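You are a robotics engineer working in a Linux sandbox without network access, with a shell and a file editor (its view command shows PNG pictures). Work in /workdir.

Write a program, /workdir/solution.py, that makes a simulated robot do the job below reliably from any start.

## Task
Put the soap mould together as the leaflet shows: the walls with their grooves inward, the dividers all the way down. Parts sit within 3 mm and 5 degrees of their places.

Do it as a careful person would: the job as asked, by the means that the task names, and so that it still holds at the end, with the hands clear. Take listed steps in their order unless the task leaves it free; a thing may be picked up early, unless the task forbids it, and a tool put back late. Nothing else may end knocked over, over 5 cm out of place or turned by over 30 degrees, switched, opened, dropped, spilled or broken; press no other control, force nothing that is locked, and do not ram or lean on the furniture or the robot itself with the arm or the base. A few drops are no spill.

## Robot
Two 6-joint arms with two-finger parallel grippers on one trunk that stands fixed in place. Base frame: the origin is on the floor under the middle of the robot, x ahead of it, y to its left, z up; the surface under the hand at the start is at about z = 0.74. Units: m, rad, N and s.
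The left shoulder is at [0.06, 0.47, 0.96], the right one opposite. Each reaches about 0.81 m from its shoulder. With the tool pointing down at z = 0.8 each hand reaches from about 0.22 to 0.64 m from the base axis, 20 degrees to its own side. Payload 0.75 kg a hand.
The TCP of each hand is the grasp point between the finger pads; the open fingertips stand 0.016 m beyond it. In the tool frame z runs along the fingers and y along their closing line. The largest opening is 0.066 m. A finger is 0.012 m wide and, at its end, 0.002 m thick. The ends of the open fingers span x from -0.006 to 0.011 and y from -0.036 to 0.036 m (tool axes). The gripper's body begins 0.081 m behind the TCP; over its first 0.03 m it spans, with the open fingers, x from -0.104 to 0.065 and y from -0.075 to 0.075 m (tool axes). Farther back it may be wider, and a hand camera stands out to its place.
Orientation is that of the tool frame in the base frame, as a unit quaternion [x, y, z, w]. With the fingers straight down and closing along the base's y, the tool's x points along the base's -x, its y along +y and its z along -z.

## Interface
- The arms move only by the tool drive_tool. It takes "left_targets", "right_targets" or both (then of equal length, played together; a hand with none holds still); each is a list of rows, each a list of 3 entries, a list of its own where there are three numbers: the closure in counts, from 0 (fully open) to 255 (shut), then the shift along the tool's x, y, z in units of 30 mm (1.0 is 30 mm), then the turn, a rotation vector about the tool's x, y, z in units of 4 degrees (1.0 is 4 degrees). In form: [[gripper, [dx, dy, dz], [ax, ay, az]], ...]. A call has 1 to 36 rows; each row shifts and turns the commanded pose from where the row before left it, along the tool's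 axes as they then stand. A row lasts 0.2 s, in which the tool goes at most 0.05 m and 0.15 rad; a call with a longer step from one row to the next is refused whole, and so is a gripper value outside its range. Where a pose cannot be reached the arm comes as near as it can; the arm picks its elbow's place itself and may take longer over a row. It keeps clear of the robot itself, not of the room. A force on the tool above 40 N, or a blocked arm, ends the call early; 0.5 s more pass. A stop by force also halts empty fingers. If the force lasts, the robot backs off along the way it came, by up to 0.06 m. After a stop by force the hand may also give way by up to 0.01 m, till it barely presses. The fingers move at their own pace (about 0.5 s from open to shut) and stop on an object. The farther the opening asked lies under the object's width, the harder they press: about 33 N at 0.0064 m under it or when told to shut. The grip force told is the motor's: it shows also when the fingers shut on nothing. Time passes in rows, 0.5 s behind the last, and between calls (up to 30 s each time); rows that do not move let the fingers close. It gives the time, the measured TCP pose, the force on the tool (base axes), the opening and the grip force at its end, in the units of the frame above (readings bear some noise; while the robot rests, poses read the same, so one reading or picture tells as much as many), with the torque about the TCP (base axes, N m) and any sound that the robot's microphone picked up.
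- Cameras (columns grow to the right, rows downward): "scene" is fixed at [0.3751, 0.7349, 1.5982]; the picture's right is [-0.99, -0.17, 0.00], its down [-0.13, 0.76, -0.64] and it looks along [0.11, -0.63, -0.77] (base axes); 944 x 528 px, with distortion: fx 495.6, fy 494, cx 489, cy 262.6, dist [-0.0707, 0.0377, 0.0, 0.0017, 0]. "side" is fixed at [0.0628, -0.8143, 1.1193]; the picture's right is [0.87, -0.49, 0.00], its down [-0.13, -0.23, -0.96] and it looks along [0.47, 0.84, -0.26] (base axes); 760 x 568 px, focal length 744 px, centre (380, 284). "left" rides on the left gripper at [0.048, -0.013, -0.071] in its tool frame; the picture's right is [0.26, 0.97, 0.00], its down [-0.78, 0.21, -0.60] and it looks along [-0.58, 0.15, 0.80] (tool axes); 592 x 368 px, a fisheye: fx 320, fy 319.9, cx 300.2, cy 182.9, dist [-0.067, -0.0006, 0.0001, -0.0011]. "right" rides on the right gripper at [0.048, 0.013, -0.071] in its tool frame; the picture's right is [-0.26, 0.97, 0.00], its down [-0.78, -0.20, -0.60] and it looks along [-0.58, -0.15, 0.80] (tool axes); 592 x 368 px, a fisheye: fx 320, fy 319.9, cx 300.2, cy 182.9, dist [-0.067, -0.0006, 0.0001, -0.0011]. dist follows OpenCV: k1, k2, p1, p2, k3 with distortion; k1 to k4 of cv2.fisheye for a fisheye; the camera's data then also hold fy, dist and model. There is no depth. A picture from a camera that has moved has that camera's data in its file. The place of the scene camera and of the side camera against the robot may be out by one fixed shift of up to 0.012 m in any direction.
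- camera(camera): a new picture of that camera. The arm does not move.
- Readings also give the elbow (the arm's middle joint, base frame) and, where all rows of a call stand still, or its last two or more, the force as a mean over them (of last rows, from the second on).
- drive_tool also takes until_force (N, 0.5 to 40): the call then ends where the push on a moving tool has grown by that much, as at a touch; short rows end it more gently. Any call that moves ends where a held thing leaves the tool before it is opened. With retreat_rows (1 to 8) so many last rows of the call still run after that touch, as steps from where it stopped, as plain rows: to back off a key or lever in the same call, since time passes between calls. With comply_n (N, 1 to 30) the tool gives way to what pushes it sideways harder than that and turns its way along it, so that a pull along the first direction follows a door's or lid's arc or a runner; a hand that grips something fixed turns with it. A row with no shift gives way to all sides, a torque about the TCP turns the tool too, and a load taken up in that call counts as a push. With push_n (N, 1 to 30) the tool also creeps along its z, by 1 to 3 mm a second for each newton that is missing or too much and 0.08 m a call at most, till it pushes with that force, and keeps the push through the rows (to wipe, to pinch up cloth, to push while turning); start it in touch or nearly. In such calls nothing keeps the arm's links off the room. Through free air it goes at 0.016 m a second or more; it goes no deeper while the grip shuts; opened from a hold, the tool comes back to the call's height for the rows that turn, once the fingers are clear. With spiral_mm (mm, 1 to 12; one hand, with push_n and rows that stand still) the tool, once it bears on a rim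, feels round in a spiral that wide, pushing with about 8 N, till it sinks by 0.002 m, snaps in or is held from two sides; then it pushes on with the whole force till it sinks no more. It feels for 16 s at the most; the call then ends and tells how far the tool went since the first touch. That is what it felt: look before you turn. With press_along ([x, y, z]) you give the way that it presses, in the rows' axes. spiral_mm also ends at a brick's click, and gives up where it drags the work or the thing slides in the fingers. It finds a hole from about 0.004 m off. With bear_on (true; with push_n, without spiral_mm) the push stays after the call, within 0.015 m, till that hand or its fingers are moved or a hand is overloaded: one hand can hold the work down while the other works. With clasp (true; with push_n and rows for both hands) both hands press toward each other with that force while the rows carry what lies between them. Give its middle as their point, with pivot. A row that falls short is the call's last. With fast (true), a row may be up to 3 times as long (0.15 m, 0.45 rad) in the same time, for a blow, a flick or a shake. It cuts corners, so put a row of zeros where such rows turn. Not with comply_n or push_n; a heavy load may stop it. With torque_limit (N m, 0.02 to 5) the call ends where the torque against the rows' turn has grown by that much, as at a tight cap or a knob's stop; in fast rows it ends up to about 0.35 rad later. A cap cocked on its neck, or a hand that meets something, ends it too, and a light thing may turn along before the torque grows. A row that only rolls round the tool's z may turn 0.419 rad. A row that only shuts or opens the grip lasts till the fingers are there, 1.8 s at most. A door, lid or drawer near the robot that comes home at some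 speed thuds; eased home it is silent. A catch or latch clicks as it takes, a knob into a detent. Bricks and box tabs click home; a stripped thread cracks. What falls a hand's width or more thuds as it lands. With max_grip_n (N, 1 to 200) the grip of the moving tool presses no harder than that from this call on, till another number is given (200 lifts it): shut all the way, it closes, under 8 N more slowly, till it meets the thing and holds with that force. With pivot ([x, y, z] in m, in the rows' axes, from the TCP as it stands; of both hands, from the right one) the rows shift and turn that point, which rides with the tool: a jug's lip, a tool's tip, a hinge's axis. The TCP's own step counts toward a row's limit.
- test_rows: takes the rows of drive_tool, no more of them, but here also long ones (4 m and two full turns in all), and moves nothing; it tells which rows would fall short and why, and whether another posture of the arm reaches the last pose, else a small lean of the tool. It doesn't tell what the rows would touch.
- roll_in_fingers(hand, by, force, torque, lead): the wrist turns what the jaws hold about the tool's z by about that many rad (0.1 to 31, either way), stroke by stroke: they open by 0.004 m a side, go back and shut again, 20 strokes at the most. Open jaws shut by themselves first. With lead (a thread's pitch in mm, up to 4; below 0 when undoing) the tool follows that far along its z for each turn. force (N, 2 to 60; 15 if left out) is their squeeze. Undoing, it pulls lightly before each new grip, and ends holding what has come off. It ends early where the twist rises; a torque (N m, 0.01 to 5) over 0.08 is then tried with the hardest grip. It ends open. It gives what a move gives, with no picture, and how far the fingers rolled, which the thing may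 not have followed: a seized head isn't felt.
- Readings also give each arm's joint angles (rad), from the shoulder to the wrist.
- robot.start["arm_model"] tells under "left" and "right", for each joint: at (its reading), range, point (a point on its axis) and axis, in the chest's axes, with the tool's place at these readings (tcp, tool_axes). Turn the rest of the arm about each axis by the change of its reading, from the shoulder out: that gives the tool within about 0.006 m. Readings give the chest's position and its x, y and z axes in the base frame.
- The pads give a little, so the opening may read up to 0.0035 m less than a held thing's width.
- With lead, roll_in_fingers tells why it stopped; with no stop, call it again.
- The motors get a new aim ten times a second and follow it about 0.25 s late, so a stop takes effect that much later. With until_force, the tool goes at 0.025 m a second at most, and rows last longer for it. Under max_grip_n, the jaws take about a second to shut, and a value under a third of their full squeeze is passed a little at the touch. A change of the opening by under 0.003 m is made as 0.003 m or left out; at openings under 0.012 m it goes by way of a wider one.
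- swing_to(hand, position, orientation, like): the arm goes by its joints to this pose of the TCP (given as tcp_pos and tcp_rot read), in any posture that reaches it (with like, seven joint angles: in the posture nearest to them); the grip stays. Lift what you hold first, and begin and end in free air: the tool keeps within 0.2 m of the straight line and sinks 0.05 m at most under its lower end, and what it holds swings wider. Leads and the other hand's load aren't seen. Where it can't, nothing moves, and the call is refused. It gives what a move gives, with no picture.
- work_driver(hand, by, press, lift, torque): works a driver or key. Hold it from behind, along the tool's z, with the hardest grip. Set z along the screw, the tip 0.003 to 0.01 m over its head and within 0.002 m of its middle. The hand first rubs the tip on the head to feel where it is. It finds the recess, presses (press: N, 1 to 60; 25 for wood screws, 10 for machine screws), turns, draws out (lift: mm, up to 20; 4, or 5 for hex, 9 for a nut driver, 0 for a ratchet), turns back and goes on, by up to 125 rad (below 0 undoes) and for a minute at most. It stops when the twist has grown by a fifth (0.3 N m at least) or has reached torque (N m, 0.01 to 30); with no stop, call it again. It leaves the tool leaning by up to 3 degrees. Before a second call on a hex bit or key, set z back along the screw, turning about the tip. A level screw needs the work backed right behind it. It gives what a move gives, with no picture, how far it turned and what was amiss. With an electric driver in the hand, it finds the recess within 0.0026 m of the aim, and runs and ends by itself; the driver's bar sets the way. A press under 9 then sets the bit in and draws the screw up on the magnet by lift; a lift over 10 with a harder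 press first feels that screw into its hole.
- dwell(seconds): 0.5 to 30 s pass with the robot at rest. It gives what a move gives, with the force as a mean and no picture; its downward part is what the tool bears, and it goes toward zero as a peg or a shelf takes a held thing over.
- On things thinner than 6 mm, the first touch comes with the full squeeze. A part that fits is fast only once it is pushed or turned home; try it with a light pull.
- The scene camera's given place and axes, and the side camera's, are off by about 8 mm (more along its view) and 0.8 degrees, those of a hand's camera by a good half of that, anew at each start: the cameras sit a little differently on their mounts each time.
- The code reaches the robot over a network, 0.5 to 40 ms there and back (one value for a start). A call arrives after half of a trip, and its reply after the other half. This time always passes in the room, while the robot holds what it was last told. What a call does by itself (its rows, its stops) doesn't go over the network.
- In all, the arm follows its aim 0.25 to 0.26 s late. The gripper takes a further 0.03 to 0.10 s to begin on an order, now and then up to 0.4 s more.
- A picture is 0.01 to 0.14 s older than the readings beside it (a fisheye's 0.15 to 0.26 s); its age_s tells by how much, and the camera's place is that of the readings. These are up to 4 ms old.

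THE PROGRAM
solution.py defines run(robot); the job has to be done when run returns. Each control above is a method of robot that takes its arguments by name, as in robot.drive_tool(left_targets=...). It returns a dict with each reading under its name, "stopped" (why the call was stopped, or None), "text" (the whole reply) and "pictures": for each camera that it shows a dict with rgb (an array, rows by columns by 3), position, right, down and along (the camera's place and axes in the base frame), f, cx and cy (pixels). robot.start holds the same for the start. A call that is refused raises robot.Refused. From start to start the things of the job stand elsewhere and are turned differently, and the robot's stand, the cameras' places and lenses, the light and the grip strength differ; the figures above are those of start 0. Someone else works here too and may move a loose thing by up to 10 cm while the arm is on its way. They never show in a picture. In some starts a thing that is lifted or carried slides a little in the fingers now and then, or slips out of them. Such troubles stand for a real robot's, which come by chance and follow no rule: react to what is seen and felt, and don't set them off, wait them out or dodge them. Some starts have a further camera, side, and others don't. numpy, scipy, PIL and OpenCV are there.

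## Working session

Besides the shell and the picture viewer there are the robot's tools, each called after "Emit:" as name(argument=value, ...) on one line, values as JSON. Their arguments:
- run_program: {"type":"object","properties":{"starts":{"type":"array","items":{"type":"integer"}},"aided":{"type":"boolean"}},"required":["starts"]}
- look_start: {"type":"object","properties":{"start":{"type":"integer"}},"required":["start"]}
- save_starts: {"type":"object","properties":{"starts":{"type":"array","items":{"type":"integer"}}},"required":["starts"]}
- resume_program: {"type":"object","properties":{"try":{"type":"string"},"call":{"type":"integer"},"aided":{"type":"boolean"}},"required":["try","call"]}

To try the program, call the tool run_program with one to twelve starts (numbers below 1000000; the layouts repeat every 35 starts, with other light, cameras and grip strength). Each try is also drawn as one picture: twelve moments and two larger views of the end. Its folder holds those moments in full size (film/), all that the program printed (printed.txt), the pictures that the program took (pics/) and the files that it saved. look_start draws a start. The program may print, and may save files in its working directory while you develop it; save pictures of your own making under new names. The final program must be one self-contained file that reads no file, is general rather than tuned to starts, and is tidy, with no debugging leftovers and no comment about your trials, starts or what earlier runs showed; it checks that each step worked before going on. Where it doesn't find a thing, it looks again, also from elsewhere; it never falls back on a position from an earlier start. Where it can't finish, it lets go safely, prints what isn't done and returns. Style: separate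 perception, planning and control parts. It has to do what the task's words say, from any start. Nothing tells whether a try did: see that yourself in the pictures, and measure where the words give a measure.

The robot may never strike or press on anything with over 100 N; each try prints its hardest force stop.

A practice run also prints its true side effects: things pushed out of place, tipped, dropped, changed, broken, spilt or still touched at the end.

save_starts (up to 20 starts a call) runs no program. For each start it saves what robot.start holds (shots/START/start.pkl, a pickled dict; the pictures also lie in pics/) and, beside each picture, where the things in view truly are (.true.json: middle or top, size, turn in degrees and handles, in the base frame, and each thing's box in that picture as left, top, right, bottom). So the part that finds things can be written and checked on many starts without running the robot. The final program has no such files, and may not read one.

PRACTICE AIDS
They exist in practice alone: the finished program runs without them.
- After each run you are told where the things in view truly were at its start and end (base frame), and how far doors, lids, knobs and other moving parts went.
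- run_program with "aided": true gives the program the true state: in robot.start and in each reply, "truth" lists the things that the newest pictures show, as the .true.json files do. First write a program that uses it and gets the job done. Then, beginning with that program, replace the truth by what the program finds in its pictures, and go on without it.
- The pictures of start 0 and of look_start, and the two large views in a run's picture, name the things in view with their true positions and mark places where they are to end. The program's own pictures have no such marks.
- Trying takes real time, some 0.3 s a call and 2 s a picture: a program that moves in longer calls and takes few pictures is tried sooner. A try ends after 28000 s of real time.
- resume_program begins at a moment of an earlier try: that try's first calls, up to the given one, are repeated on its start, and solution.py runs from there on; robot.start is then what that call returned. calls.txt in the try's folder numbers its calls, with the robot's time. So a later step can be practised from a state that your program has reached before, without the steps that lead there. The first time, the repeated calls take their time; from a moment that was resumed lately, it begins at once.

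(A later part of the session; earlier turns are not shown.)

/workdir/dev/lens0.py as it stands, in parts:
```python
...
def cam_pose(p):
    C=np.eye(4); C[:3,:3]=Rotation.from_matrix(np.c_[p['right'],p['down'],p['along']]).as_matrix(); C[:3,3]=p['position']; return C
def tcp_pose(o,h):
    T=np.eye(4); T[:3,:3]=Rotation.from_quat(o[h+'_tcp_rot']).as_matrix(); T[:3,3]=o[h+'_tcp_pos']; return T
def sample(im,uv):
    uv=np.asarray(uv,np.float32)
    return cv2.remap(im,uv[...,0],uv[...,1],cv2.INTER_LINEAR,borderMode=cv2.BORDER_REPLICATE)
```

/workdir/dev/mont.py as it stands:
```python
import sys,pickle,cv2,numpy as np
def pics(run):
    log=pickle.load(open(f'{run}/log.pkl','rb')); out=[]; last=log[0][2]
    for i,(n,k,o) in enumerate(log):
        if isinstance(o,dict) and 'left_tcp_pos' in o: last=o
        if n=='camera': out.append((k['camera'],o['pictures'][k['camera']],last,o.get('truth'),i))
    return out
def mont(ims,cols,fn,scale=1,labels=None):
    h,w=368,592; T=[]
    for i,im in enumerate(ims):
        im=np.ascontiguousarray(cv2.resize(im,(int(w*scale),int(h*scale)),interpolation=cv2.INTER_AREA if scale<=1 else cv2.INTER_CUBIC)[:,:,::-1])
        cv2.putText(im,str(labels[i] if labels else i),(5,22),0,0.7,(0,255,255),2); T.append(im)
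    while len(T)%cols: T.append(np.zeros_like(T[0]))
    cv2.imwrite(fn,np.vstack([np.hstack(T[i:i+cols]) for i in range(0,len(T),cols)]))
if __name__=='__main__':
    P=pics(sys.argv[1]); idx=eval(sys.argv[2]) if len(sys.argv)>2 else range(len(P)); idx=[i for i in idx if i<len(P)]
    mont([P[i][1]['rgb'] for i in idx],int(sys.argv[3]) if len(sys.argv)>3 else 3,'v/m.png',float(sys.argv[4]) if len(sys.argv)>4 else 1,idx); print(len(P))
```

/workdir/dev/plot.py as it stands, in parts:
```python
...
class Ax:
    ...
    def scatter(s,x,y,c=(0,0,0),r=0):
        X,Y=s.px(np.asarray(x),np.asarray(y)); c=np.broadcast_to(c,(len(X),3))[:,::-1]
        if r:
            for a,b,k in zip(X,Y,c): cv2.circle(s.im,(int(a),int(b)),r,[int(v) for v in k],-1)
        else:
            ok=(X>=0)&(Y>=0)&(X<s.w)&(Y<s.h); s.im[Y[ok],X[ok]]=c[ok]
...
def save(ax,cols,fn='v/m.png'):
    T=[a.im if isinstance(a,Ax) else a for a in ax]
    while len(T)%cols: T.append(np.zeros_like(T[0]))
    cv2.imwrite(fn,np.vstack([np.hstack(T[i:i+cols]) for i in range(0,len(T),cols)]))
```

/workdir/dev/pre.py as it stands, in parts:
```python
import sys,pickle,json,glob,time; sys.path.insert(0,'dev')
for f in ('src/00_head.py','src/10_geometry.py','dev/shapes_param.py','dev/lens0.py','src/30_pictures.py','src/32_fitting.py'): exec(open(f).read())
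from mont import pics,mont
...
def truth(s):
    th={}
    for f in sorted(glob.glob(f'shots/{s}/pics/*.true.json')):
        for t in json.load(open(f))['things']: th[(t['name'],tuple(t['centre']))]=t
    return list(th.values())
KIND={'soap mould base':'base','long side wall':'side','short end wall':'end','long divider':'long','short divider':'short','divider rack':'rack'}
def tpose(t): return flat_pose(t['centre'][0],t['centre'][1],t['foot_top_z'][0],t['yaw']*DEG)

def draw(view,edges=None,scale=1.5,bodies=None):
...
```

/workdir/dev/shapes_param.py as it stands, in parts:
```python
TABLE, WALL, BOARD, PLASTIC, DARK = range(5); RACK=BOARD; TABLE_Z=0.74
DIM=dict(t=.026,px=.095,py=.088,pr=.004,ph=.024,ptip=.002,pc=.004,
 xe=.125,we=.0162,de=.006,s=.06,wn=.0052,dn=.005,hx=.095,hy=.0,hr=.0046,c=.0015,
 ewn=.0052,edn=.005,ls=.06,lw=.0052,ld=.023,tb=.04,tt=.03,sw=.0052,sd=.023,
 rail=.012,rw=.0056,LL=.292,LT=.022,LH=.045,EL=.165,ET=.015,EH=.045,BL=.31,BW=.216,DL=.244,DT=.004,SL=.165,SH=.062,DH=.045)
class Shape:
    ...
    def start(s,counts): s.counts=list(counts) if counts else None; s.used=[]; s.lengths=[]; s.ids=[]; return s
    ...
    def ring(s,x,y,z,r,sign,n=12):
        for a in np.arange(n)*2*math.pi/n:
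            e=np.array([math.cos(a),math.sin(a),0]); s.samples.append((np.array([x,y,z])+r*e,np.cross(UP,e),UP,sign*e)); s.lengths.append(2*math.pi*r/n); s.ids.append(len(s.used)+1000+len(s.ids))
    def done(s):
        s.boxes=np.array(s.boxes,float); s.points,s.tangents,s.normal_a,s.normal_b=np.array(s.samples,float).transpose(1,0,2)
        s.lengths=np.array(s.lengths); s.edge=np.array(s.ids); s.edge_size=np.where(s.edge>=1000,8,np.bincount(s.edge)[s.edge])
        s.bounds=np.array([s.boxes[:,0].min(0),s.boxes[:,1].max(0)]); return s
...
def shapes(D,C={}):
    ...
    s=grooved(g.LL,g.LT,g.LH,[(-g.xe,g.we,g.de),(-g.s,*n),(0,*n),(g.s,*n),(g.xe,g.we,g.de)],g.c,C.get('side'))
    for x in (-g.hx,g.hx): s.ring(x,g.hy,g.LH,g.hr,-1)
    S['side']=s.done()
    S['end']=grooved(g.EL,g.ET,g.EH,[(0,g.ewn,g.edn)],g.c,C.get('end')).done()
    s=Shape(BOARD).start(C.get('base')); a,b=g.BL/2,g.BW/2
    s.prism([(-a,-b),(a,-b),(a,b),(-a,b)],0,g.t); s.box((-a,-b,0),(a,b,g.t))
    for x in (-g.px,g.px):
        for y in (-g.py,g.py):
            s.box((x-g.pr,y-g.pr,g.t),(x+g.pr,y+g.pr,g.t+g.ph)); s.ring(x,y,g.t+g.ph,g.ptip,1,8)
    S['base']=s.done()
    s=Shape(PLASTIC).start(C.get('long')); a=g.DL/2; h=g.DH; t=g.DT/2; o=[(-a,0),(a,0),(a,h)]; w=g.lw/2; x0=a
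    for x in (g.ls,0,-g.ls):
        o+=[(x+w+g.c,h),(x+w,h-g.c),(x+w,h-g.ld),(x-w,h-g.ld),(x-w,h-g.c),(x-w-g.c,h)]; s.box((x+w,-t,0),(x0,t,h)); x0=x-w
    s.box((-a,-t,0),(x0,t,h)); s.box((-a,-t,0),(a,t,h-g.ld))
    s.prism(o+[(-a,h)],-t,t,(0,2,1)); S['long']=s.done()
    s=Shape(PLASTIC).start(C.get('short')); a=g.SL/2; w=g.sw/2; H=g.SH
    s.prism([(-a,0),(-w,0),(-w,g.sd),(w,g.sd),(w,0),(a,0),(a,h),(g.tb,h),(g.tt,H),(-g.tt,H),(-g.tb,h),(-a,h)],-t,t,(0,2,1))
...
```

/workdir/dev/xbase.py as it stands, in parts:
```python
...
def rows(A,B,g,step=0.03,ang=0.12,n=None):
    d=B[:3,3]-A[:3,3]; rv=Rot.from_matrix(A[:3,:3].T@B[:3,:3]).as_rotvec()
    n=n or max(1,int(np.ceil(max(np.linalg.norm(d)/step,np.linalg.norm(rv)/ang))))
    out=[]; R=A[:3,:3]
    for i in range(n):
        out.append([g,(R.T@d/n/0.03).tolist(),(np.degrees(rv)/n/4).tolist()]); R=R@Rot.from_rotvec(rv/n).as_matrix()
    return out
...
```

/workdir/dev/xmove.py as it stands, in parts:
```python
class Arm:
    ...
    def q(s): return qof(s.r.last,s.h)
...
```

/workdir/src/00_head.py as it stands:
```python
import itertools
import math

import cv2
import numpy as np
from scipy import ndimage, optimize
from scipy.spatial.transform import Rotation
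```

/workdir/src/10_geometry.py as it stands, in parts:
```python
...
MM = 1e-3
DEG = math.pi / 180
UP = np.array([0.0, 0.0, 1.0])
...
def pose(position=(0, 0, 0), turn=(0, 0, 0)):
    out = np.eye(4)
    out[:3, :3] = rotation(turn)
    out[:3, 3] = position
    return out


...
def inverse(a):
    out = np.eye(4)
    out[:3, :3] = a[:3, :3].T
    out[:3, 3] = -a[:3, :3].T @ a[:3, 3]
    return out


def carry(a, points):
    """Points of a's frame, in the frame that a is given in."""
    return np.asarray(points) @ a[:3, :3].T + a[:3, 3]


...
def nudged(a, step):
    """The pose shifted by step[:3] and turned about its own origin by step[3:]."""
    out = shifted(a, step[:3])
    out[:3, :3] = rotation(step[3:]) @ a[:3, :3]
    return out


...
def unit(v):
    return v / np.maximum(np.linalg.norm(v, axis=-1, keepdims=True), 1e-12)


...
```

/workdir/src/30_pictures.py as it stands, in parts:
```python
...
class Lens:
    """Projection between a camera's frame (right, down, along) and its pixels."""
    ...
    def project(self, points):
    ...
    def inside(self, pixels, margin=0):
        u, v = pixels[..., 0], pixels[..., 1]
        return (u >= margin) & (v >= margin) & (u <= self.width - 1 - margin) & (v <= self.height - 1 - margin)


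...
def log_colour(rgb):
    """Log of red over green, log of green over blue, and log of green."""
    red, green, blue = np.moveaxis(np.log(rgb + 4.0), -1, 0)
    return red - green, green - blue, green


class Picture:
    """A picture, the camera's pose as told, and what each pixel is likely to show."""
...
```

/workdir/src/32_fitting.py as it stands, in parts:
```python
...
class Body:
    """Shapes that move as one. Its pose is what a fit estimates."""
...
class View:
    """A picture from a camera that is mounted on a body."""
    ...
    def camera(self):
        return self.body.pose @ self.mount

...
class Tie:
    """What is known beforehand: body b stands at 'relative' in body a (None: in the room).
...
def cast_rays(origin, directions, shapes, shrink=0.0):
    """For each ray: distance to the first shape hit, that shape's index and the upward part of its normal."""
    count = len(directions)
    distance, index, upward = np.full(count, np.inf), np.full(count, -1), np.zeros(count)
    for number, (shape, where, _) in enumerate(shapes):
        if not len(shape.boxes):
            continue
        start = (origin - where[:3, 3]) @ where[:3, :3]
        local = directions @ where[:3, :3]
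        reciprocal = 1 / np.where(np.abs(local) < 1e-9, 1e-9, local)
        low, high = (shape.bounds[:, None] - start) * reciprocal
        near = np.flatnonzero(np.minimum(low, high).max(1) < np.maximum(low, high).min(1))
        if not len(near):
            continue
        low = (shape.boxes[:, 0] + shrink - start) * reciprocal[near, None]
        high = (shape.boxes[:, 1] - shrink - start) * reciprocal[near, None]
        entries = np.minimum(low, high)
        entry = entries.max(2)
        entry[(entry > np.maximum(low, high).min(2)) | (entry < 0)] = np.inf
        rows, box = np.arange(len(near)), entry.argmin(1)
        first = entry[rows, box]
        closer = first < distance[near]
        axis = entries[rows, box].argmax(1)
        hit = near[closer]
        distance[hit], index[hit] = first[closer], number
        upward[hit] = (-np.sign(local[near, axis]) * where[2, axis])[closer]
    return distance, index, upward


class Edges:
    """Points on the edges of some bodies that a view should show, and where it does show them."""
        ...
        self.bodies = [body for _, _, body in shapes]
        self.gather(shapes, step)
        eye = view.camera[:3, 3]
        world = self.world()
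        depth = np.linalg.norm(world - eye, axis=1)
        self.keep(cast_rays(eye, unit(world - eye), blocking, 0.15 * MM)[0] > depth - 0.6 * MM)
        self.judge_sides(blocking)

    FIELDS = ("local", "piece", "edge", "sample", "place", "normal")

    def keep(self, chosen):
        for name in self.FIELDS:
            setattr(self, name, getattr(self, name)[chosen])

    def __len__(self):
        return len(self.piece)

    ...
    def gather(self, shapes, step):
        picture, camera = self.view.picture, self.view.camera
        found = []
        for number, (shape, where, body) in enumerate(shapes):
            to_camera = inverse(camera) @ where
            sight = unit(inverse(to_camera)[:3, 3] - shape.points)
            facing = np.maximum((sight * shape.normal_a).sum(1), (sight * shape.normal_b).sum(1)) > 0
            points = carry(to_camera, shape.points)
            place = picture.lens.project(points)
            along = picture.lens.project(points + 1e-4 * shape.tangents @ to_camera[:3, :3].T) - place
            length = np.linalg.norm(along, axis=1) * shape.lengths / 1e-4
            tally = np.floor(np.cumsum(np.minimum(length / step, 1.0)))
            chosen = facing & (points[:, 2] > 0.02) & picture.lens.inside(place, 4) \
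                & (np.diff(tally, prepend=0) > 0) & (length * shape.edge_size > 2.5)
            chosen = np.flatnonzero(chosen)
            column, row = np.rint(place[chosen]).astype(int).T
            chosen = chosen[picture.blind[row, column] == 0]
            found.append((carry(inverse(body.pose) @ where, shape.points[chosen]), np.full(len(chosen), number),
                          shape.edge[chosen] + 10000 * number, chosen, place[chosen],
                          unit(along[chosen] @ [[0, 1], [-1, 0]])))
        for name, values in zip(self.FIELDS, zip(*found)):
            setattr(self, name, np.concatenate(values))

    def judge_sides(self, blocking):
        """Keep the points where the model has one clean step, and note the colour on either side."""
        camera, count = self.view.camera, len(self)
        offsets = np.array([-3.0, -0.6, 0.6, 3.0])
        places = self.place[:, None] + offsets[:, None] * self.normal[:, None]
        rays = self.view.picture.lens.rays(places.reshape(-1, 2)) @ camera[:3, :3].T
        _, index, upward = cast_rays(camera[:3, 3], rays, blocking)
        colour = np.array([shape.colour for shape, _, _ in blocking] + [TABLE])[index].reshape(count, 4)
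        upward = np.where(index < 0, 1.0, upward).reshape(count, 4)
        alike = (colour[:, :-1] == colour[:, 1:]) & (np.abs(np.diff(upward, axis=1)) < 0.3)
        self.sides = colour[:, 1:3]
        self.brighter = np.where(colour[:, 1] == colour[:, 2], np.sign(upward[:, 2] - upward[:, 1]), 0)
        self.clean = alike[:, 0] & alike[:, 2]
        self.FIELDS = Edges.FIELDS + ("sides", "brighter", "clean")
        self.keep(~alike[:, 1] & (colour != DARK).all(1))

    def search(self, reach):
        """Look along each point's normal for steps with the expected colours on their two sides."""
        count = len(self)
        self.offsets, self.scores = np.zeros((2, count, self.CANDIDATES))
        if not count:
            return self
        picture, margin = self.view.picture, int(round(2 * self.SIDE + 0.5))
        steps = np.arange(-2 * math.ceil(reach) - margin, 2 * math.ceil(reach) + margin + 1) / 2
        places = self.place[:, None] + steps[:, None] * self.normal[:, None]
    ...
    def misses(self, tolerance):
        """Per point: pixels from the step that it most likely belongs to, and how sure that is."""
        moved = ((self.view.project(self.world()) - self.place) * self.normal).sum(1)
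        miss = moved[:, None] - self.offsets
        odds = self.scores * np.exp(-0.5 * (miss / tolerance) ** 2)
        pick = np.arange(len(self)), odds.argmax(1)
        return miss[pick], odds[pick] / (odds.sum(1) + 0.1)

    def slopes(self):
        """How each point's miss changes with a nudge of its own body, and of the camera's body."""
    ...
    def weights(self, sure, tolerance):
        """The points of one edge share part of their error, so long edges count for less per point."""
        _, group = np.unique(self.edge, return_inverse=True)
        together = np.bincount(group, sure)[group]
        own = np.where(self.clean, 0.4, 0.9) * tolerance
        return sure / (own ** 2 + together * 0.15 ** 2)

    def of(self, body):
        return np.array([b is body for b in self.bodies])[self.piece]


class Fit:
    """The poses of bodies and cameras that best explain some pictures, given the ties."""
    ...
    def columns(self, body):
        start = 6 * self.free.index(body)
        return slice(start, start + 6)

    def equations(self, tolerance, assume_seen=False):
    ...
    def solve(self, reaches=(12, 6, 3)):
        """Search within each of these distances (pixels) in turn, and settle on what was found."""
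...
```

View /workdir/v/m.png

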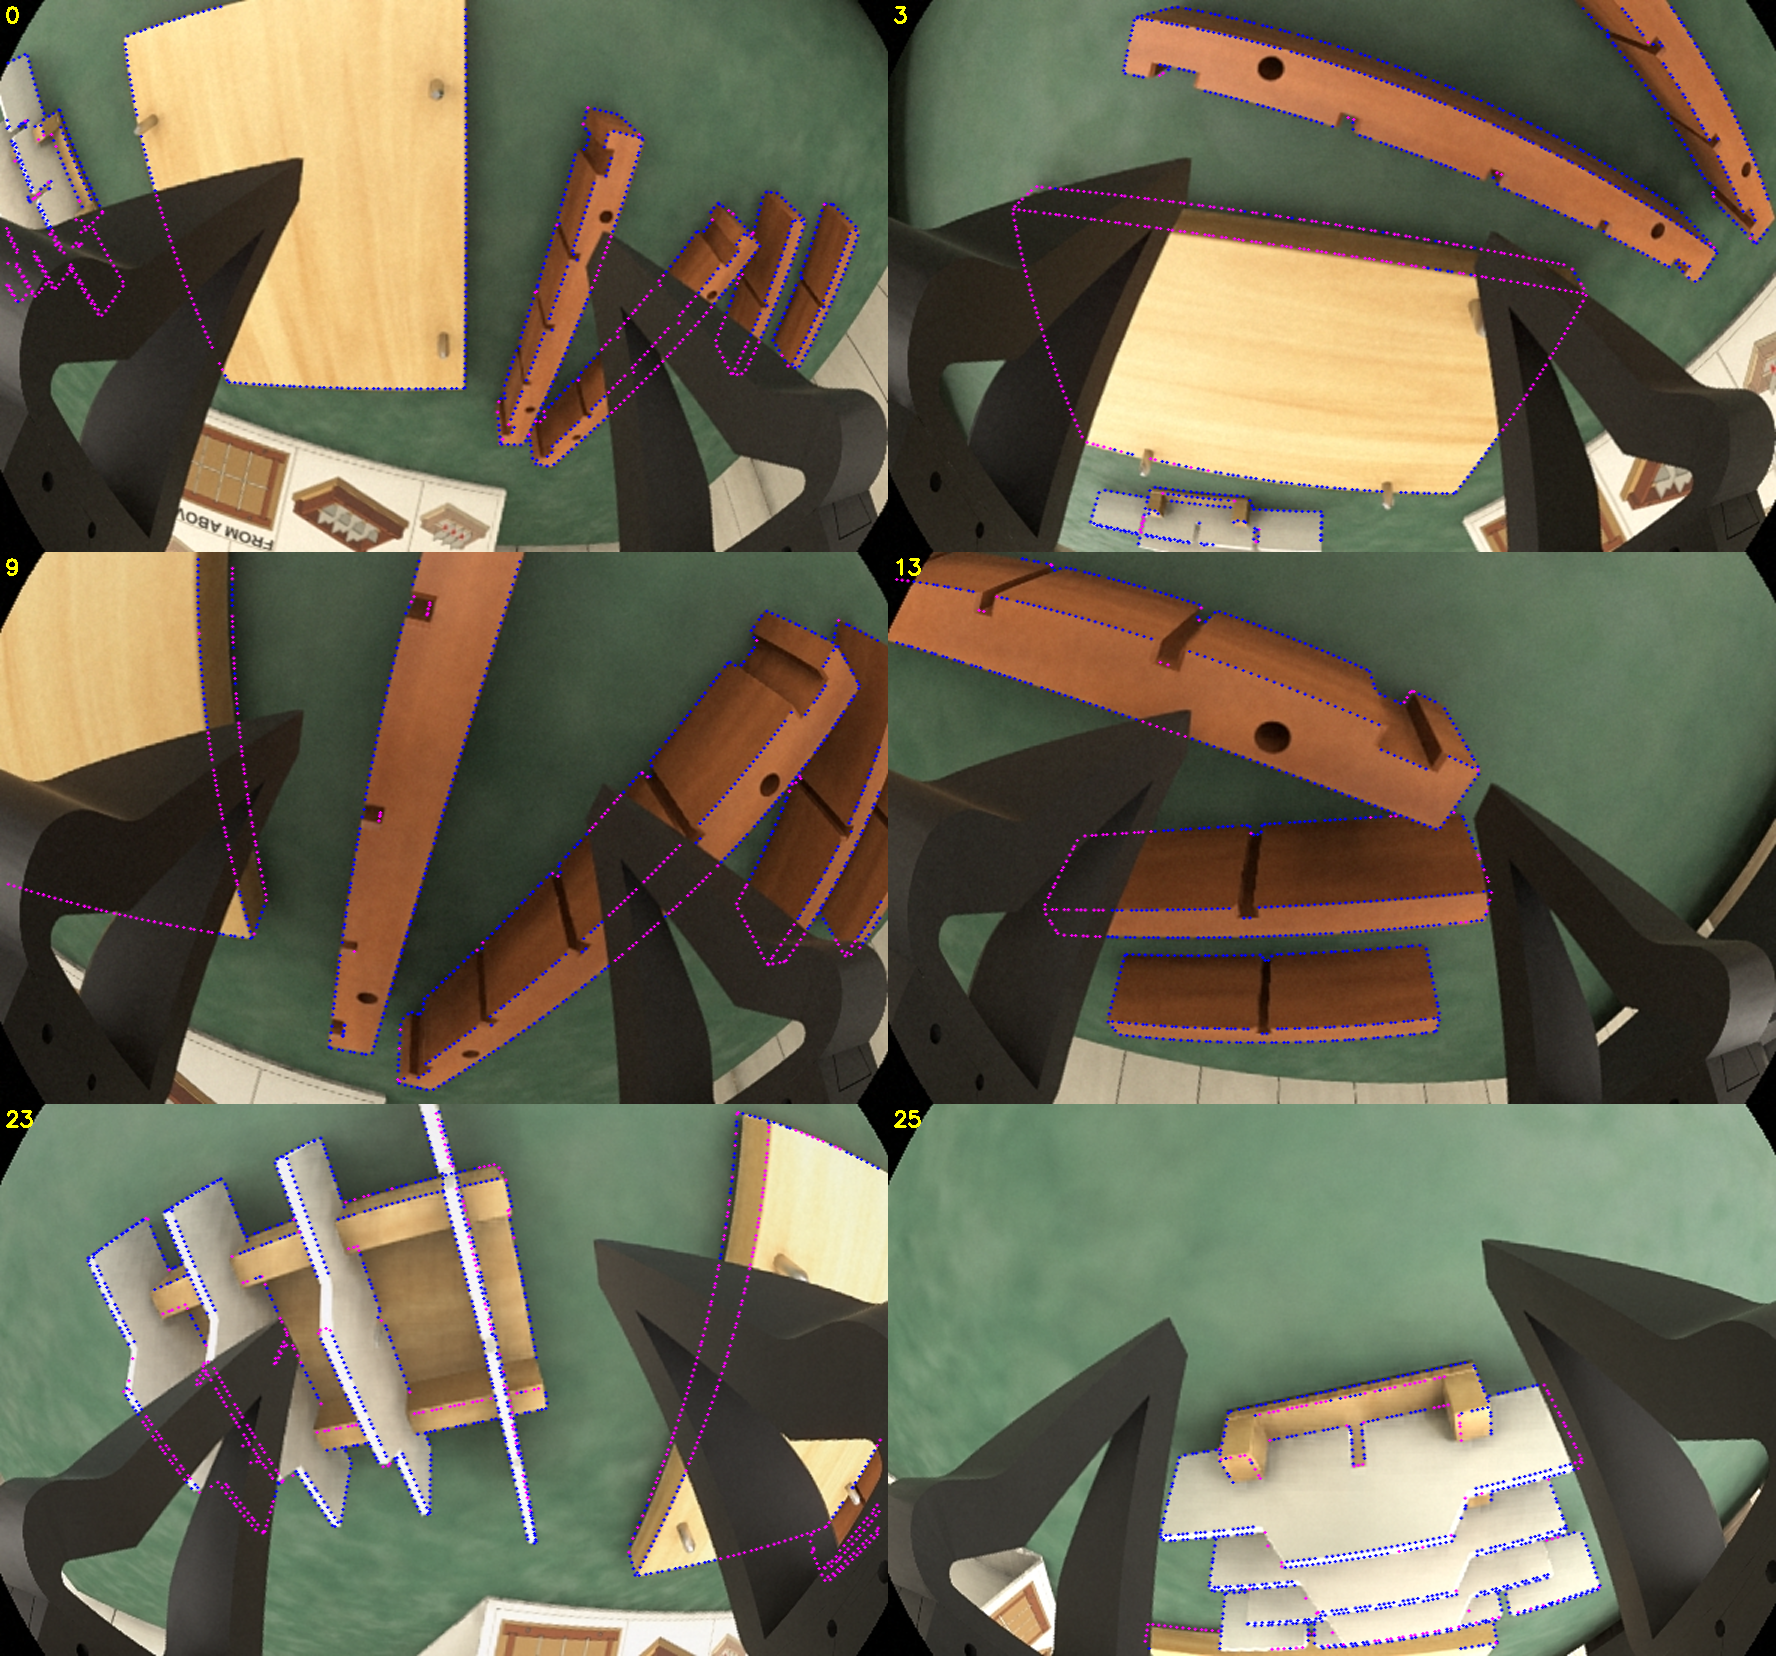

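```bash
cd /workdir; python3 - <<'EOF'
s=open('src/32_fitting.py').read()
s=s.replace('''that shape's index and the upward part of its normal."""''','''that shape's index, and the normal there."""''')
s=s.replace("distance, index, upward = np.full(count, np.inf), np.full(count, -1), np.zeros(count)","distance, index, normal = np.full(count, np.inf), np.full(count, -1), np.tile(UP, (count, 1))")
s=s.replace("""        upward[hit] = (-np.sign(local[near, axis]) * where[2, axis])[closer]
    return distance, index, upward""","""        normal[hit] = (-np.sign(local[near, axis]) * where[:3, axis]).T[closer]
    return distance, index, normal""")
a=s.index("        _, index, upward = cast_rays"); b=s.index("    def search(")
s=s[:a]+'''        _, index, facing = cast_rays(camera[:3, 3], rays, blocking)
        colour = np.array([shape.colour for shape, _, _ in blocking] + [TABLE])[index].reshape(count, 4)
        facing = facing.reshape(count, 4, 3)
        alike = (colour[:, :-1] == colour[:, 1:]) & ((facing[:, :-1] * facing[:, 1:]).sum(2) > 0.8)
        rise = np.rint(facing[:, 2, 2] - facing[:, 1, 2])
        self.sides = colour[:, 1:3]
        self.brighter = np.where(self.rim != 0, self.rim, rise * (colour[:, 1] == colour[:, 2]))
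        self.clean = alike[:, 0] & alike[:, 2]
        self.FIELDS = Edges.FIELDS + ("sides", "brighter", "clean")
        self.keep((~alike[:, 1] | (self.rim != 0)) & (colour != DARK).all(1))

'''+s[b:]
s=s.replace('FIELDS = ("local", "piece", "edge", "sample", "place", "normal")','FIELDS = ("local", "piece", "edge", "sample", "place", "normal", "rim")')
s=s.replace("unit(along[chosen] @ [[0, 1], [-1, 0]])))","unit(along[chosen] @ [[0, 1], [-1, 0]]), shape.rim[chosen]))")
open('src/32_fitting.py','w').write(s)
s=open('dev/shapes_param.py').read()
s=s.replace("s.edge=np.array(s.ids);","s.edge=np.array(s.ids); s.rim=1*(s.edge>=1000);").replace("; s.ring(x,y,g.t+g.ph,g.ptip,1,8)","")
open('dev/shapes_param.py','w').write(s)
EOF
cat > dev/g2.py <<'EOF'
exec(open('dev/pre.py').read())
DIM.update(t=.025,dn=.006,edn=.005,rail=.014,tb=.036,tt=.029)
st=pickle.load(open('shots/0/start.pkl','rb'))
cast={c:Picture(c,st['pictures'][c]).cast for c in st['pictures']}
S=shapes(DIM); C={k:v.used for k,v in S.items()}
TH=truth(0); kinds=[KIND[t['name']] for t in TH]
bodies=[Body(tpose(t)) for t in TH]
ties=[Tie(None,b,b.pose,[.5*MM,.5*MM,.05*MM,(.05 if k in('base','side','end','rack') else 2)*DEG,.03*DEG,.5*DEG]) for b,k in zip(bodies,kinds)]
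views=[]
for c,p,o,cam in pickle.load(open('v/views4.pkl','rb')):
    if c not in('left','right'): continue
    pic=Picture(c,p,cast[c]); 
    d=(pic.colours[...,DARK]>.7).astype(np.uint8); d=cv2.morphologyEx(d,cv2.MORPH_OPEN,np.ones((9,9))); d[:85]=0
    views.append(View(pic,Body(cam))); views[-1].d=d; ties.append(Tie(None,views[-1].body,cam,[6*MM]*3+[3*DEG]*3))
for c in('left','right'):
    m=(np.mean([v.d for v in views if v.picture.name==c],0)>.4).astype(np.uint8); m=cv2.dilate(cv2.morphologyEx(m,cv2.MORPH_CLOSE,np.ones((25,25))),np.ones((7,7)))
    for v in views:
        if v.picture.name==c: v.picture.blind=m
names=[k for k in DIM if k not in 'px py pr ph ptip pc rw'.split()]
D0=dict(DIM); sig={k:(.3*MM if k[0].isupper() else 3*MM) for k in names}
pairs=[(0,1),(0,2),(0,3),(1,2),(2,3),(1,3),(1,1),(2,2),(3,3)]; bias=np.zeros(len(pairs))
F=Fit(views,bodies,ties); n=6*len(F.free)
for it,reach in enumerate((8,6,5,4,3,3,3)):
    S=shapes(DIM,C); dS=[shapes({**DIM,k:DIM[k]+1e-4},C) for k in names]
    for b,k in zip(bodies,kinds): b.pieces=[(S[k],np.eye(4))]
    F.edges=[]; H,g=F.equations(1); N=n+len(names)+len(pairs); H=np.pad(H,(0,N-n)); g=np.pad(g,(0,N-n)); ALL=[]
    for i,k in enumerate(names): H[n+i,n+i]+=1/sig[k]**2; g[n+i]+=(DIM[k]-D0[k])/sig[k]**2
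    for i in range(len(pairs)): H[N-1-i,N-1-i]+=1
    for v in views:
        E=Edges(v,bodies).search(reach); tol=max(.8,reach*.35)
        B=np.zeros((len(E),len(pairs)))
        for i,(a,b) in enumerate(pairs): B[:,i]=((E.sides[:,0]==a)&(E.sides[:,1]==b))*(1 if a!=b else E.brighter*(E.rim==0))-(a!=b)*((E.sides[:,0]==b)&(E.sides[:,1]==a))
        E.offsets=E.offsets+(B@bias)[:,None]
        miss,sure=E.misses(tol); jb,jc=E.slopes(); rows=np.zeros((len(E),N)); rows[:,F.columns(v.body)]=jc; rows[:,N-len(pairs):]=-B
        for b,k in zip(bodies,kinds):
            m=E.of(b); rows[m,F.columns(b)]=jb[m]
            for i in range(len(names)): rows[m,n+i]=(((dS[i][k].points-S[k].points)[E.sample[m]]/1e-4@b.pose[:3,:3].T)*jb[m,:3]).sum(1)
        W=rows.T*E.weights(sure,tol); H+=W@rows; g+=W@miss; v.E=E; ALL.append(miss[sure>.4])
    d=-np.linalg.solve(H,g)
    for b in F.free: b.pose=nudged(b.pose,d[F.columns(b)])
    for i,k in enumerate(names): DIM[k]+=d[n+i]
    bias+=d[N-len(pairs):]; ALL=np.concatenate(ALL); print(it,len(ALL),ALL.std(),bias)
sd=np.sqrt(np.diag(np.linalg.inv(H)))
print(' '.join(f'{k}={DIM[k]*1000:.2f}({sd[n+i]*1000:.2f})' for i,k in enumerate(names)))
for b,k in zip(bodies,kinds): print(k,b.pose[:3,3]*1000,Rotation.from_matrix(b.pose[:3,:3]).as_euler('xyz',degrees=True))
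pickle.dump((DIM,[b.pose for b in bodies],kinds,[v.camera for v in views]),open('v/ba4.pkl','wb'))
idx=[9,13,23,25]
mont([draw(views[i],views[i].E) for i in idx],2,'v/m.png',1.5,idx)
EOF
time python3 dev/g2.py
```

```text
0 22809 0.9110301694118758 [ 0.183 -0.296  0.121 -0.255  0.144  0.     0.159  0.638  0.342]
1 23485 0.6009627042649864 [ 0.205 -0.292  0.186 -0.207  0.204  0.     0.129  0.708  0.273]
2 23617 0.52869777841414 [ 0.201 -0.264  0.197 -0.064  0.194  0.     0.132  0.711  0.251]
3 23499 0.4781710834077134 [ 0.184 -0.268  0.224 -0.016  0.211  0.     0.136  0.704  0.275]
4 23417 0.42844110597504914 [ 0.164 -0.237  0.223  0.028  0.213  0.     0.133  0.681  0.26 ]
5 23433 0.4238837710693481 [ 0.16  -0.241  0.241  0.01   0.226  0.     0.126  0.658  0.269]
6 23407 0.4235536879945411 [ 0.168 -0.246  0.232 -0.04   0.224  0.     0.132  0.652  0.273]
t=26.43(0.07) xe=125.55(0.06) we=16.77(0.05) de=6.01(0.03) s=59.94(0.04) wn=5.77(0.05) dn=5.97(0.03) hx=91.90(0.05) hy=3.00(0.03) hr=4.41(0.02) c=0.14(0.03) ewn=5.60(0.09) edn=5.04(0.06) ls=60.03(0.04) lw=5.80(0.06) ld=23.19(0.09) tb=38.39(0.12) tt=28.46(0.07) sw=5.98(0.10) sd=23.36(0.14) rail=13.62(0.05) LL=292.02(0.13) LT=22.12(0.03) LH=44.54(0.04) EL=164.90(0.10) ET=14.98(0.04) EH=44.92(0.06) BL=309.76(0.12) BW=215.23(0.13) DL=243.50(0.14) DT=3.91(0.04) SL=164.94(0.10) SH=61.18(0.06) DH=44.20(0.05)
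base [483.972 -12.322 740.63 ] [   0.014    0.037 -164.97 ]
side [509.103 175.355 739.667] [-0.009 -0.033  5.665]
end [432.93  435.892 740.062] [ 0.026 -0.018 16.938]
side [543.186 262.582 739.978] [ -0.094   0.039 -10.839]
end [449.618 352.719 739.965] [-0.01  -0.041 16.553]
long [ 481.993 -247.369  745.796] [-0.115 -0.022 26.972]
short [ 503.051 -288.367  746.017] [-0.127 -0.003 26.945]
short [ 523.946 -329.466  746.086] [-0.24   0.011 26.948]
short [ 544.831 -370.445  746.173] [-0.279  0.02  26.945]
rack [ 513.381 -308.601  739.626] [ -0.156  -0.051 -63.03 ]
real	0m15.789s
user	0m23.265s
sys	0m0.685s
```

View /workdir/v/m.png

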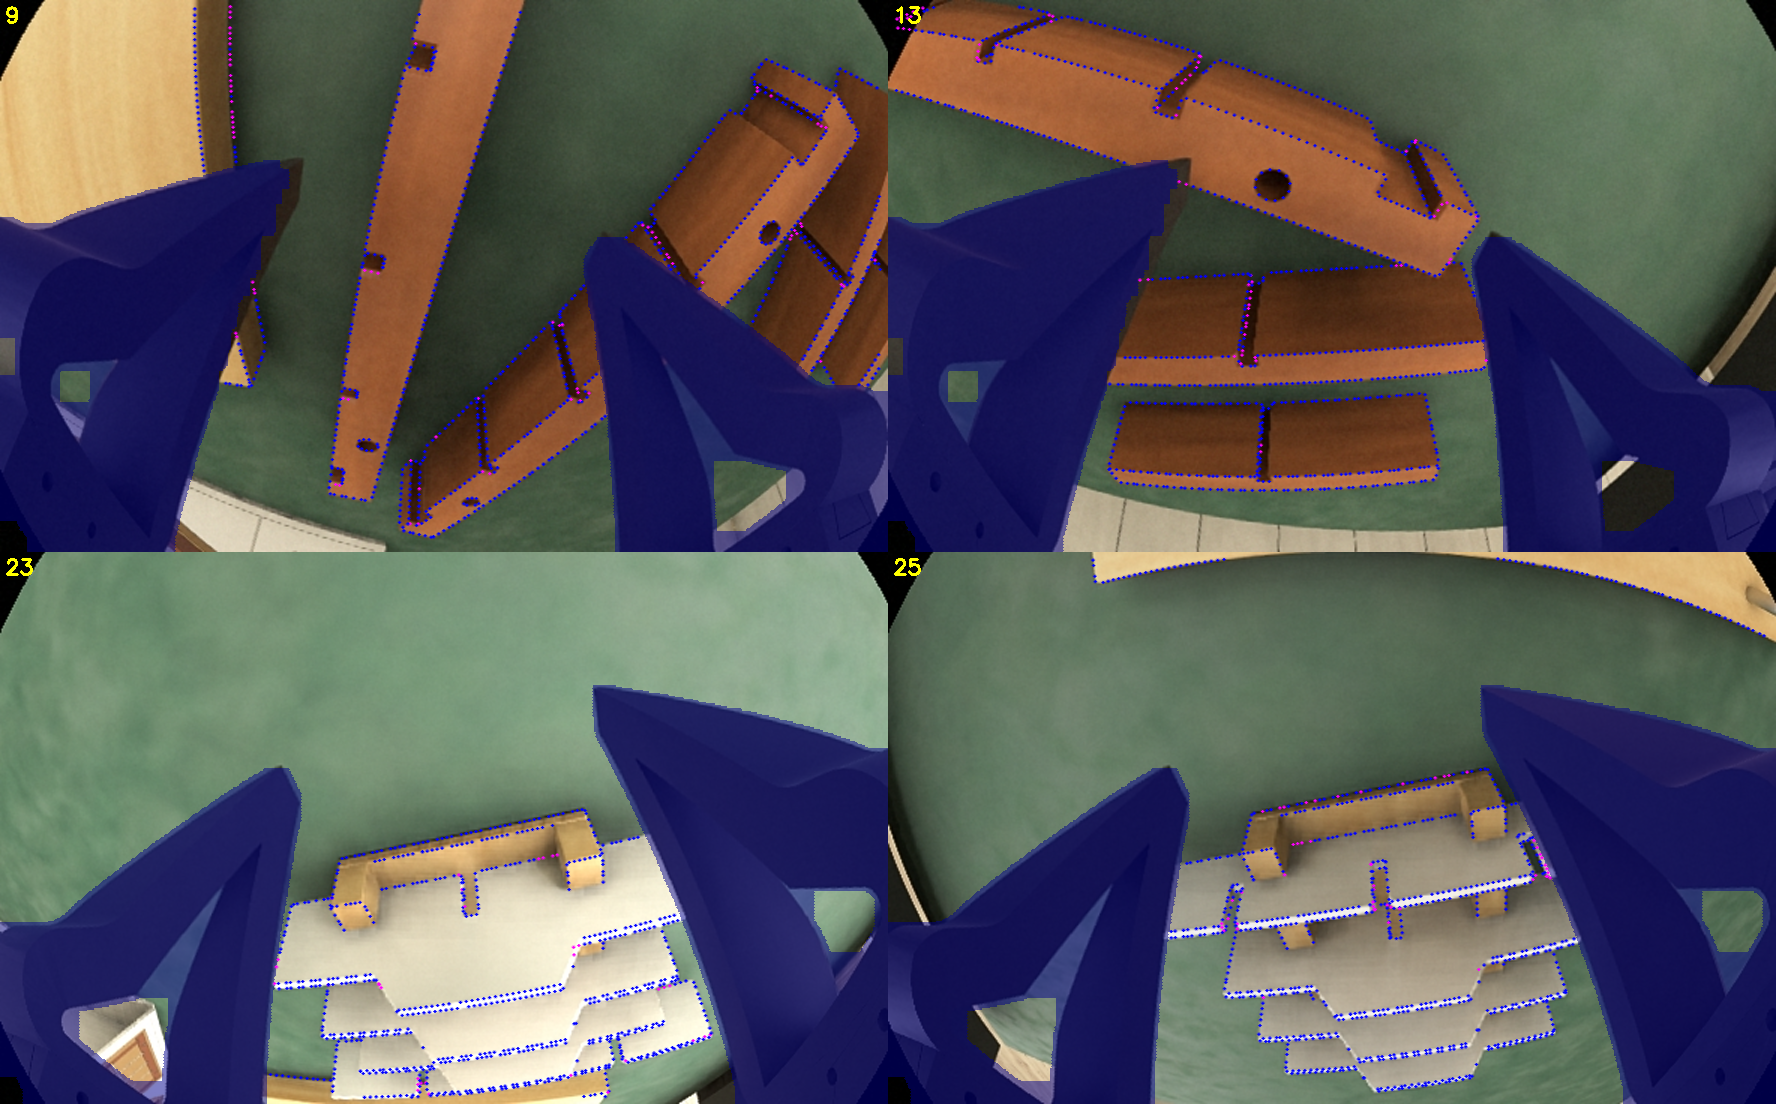

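```bash
cd /workdir; cat > dev/g3.py <<'EOF'
exec(open('dev/pre.py').read())
DIM,poses,kinds,cams=pickle.load(open('v/ba4.pkl','rb'))
V=[v for v in pickle.load(open('v/views4.pkl','rb')) if v[0] in('left','right')]
B=poses[0].copy(); B[2,3]=.74
T=[]
for (c,p,o,_),cam in zip(V,cams):
    L=Lens(p)
    for sx in(-1,1):
        for sy in(-1,1):
            tip=carry(inverse(cam)@B,[[sx*.092,sy*.0915,.05]]); uv=L.project(tip)[0]
            if np.linalg.norm(tip)<.2 and L.inside(uv,25) and p['rgb'][int(uv[1]),int(uv[0])].max()>80:
                x,y=np.rint(uv).astype(int); im=cv2.resize(np.pad(p['rgb'],((30,30),(30,30),(0,0)))[y:y+60,x:x+60],None,fx=5,fy=5,interpolation=cv2.INTER_CUBIC)
                for z,r,col in((.05,.002,(255,0,0)),(.046,.004,(0,0,255)),(.028,.004,(0,0,255))):
                    a=np.arange(16)*np.pi/8; q=L.project(carry(inverse(cam)@B,np.c_[sx*.092+r*np.cos(a),sy*.0915+r*np.sin(a),0*a+z]))
                    for k in q: cv2.circle(im,tuple(np.rint(((k-[x-30,y-30]+.5)*5-.5)).astype(int).tolist()),1,col,-1)
                cv2.putText(im,f'{sx} {sy} {np.linalg.norm(tip):.2f}',(5,15),0,.5,(0,0,0)); T.append(im[:,:,::-1])
from plot import save
save(T[:15],5)
EOF
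python3 dev/g3.py
```

```text
(no output)
```

View /workdir/v/m.png

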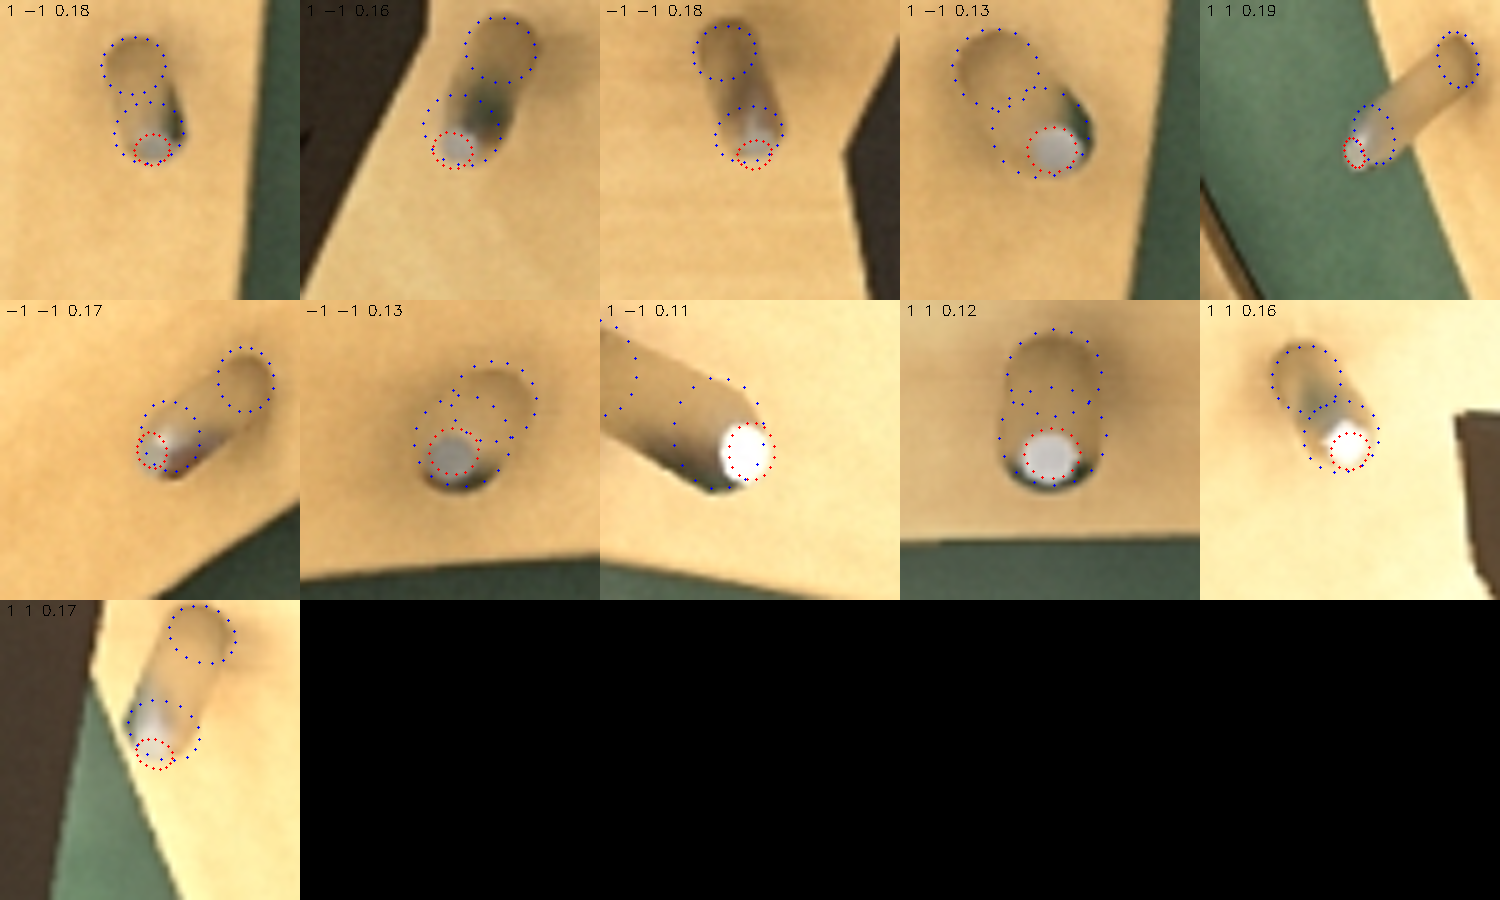

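```bash
cd /workdir; cat > dev/f1.py <<'EOF'
exec(open('dev/pre.py').read())
from plot import *
P=pics('runs/005_start0')[:14]
def px(x,y): return np.array([(x+.5)/1.6-.5,80+(y+.5)/1.6-.5])
clicks={'left':[(66,-1,1,321,42),(66,-1,-1,319,87),(66,1,1,645,118),(66,1,-1,627,157),(40,-1,1,388,55),(40,-1,-1,381,100),(40,1,1,590,102),(40,1,-1,572,143),(14,-1,1,455,68),(14,1,1,528,87),(14,1,-1,512,130)],
'right':[(66,-1,1,300,101),(66,-1,-1,319,140),(66,1,1,634,17),(66,1,-1,638,63),(40,-1,1,357,83),(40,-1,-1,375,125),(40,1,1,566,30),(40,1,-1,574,79),(14,-1,1,421,66),(14,-1,-1,436,109),(14,1,1,496,45)]}
mount={}
for k,h in enumerate(clicks):
    c,p,o,_,_=P[k]; L=Lens(p); M0=inverse(tcp_pose(o,h))@cam_pose(p)
    def res(x):
        M=nudged(M0,x[:6])
        return np.r_[np.concatenate([L.project(carry(inverse(M),[a*x[6],s*(w*MM/2+x[7]),.016]))-px(u,v) for w,s,a,u,v in clicks[h]]),x[3:6]/(.3*DEG)]
    r=optimize.least_squares(res,np.r_[np.zeros(6),.006,0],x_scale=1e-3); mount[h]=nudged(M0,r.x[:6]); print(h,r.x[:3]*1000,r.x[3:6]/DEG,r.x[6:]*1000,r.fun.std(),mount[h][:3,3])
# carve
g=np.stack(np.meshgrid(np.arange(-40,45,1),np.arange(-3,45,1),np.arange(-70,22,1),indexing='ij'),-1)*MM; G=g.reshape(-1,3); bad=np.zeros(len(G))
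for c,p,o,_,_ in P:
    pic=Picture(c,p); rgb=cv2.blur(pic.rgb,(3,3)); a,b,l=log_colour(rgb); a-=pic.cast[0]; b-=pic.cast[1]
    fing=((a>.17)&(a<.45)&(b<.08)&(rgb[...,1]<105))|(rgb.max(2)<35); fing=cv2.morphologyEx(fing.astype(np.uint8),cv2.MORPH_CLOSE,np.ones((3,3)))
    for s in(-1,1):
        X=(G+[0,o[c+'_width']/2,0])*[1,s,1]; uv=pic.lens.project(carry(inverse(mount[c]),X)); ok=pic.lens.inside(uv); u=np.rint(uv[ok]).astype(int); bad[ok]+=fing[u[:,1],u[:,0]]==0
keep=(bad<1).reshape(g.shape[:3]); T=[]
for z in range(15,-60,-5):
    a=Ax((-40,45),(-3,45),300,170,title=f'z={z}'); q=g[:,:,z+70][keep[:,:,z+70]]*1000; a.scatter(q[:,0],q[:,1],r=2); T.append(a)
save(T,5); pickle.dump(mount,open('v/mount5.pkl','wb'))
EOF
python3 dev/f1.py
```

```text
left [-1.33  -0.51   1.679] [ 0.05  -0.008  0.003] [5.104 0.168] 0.4430324079994096 [ 0.047 -0.014 -0.071]
right [-5.737  1.201  1.104] [-0.158 -0.004  0.185] [4.966 0.219] 0.46986776465392716 [ 0.041  0.014 -0.07 ]
```

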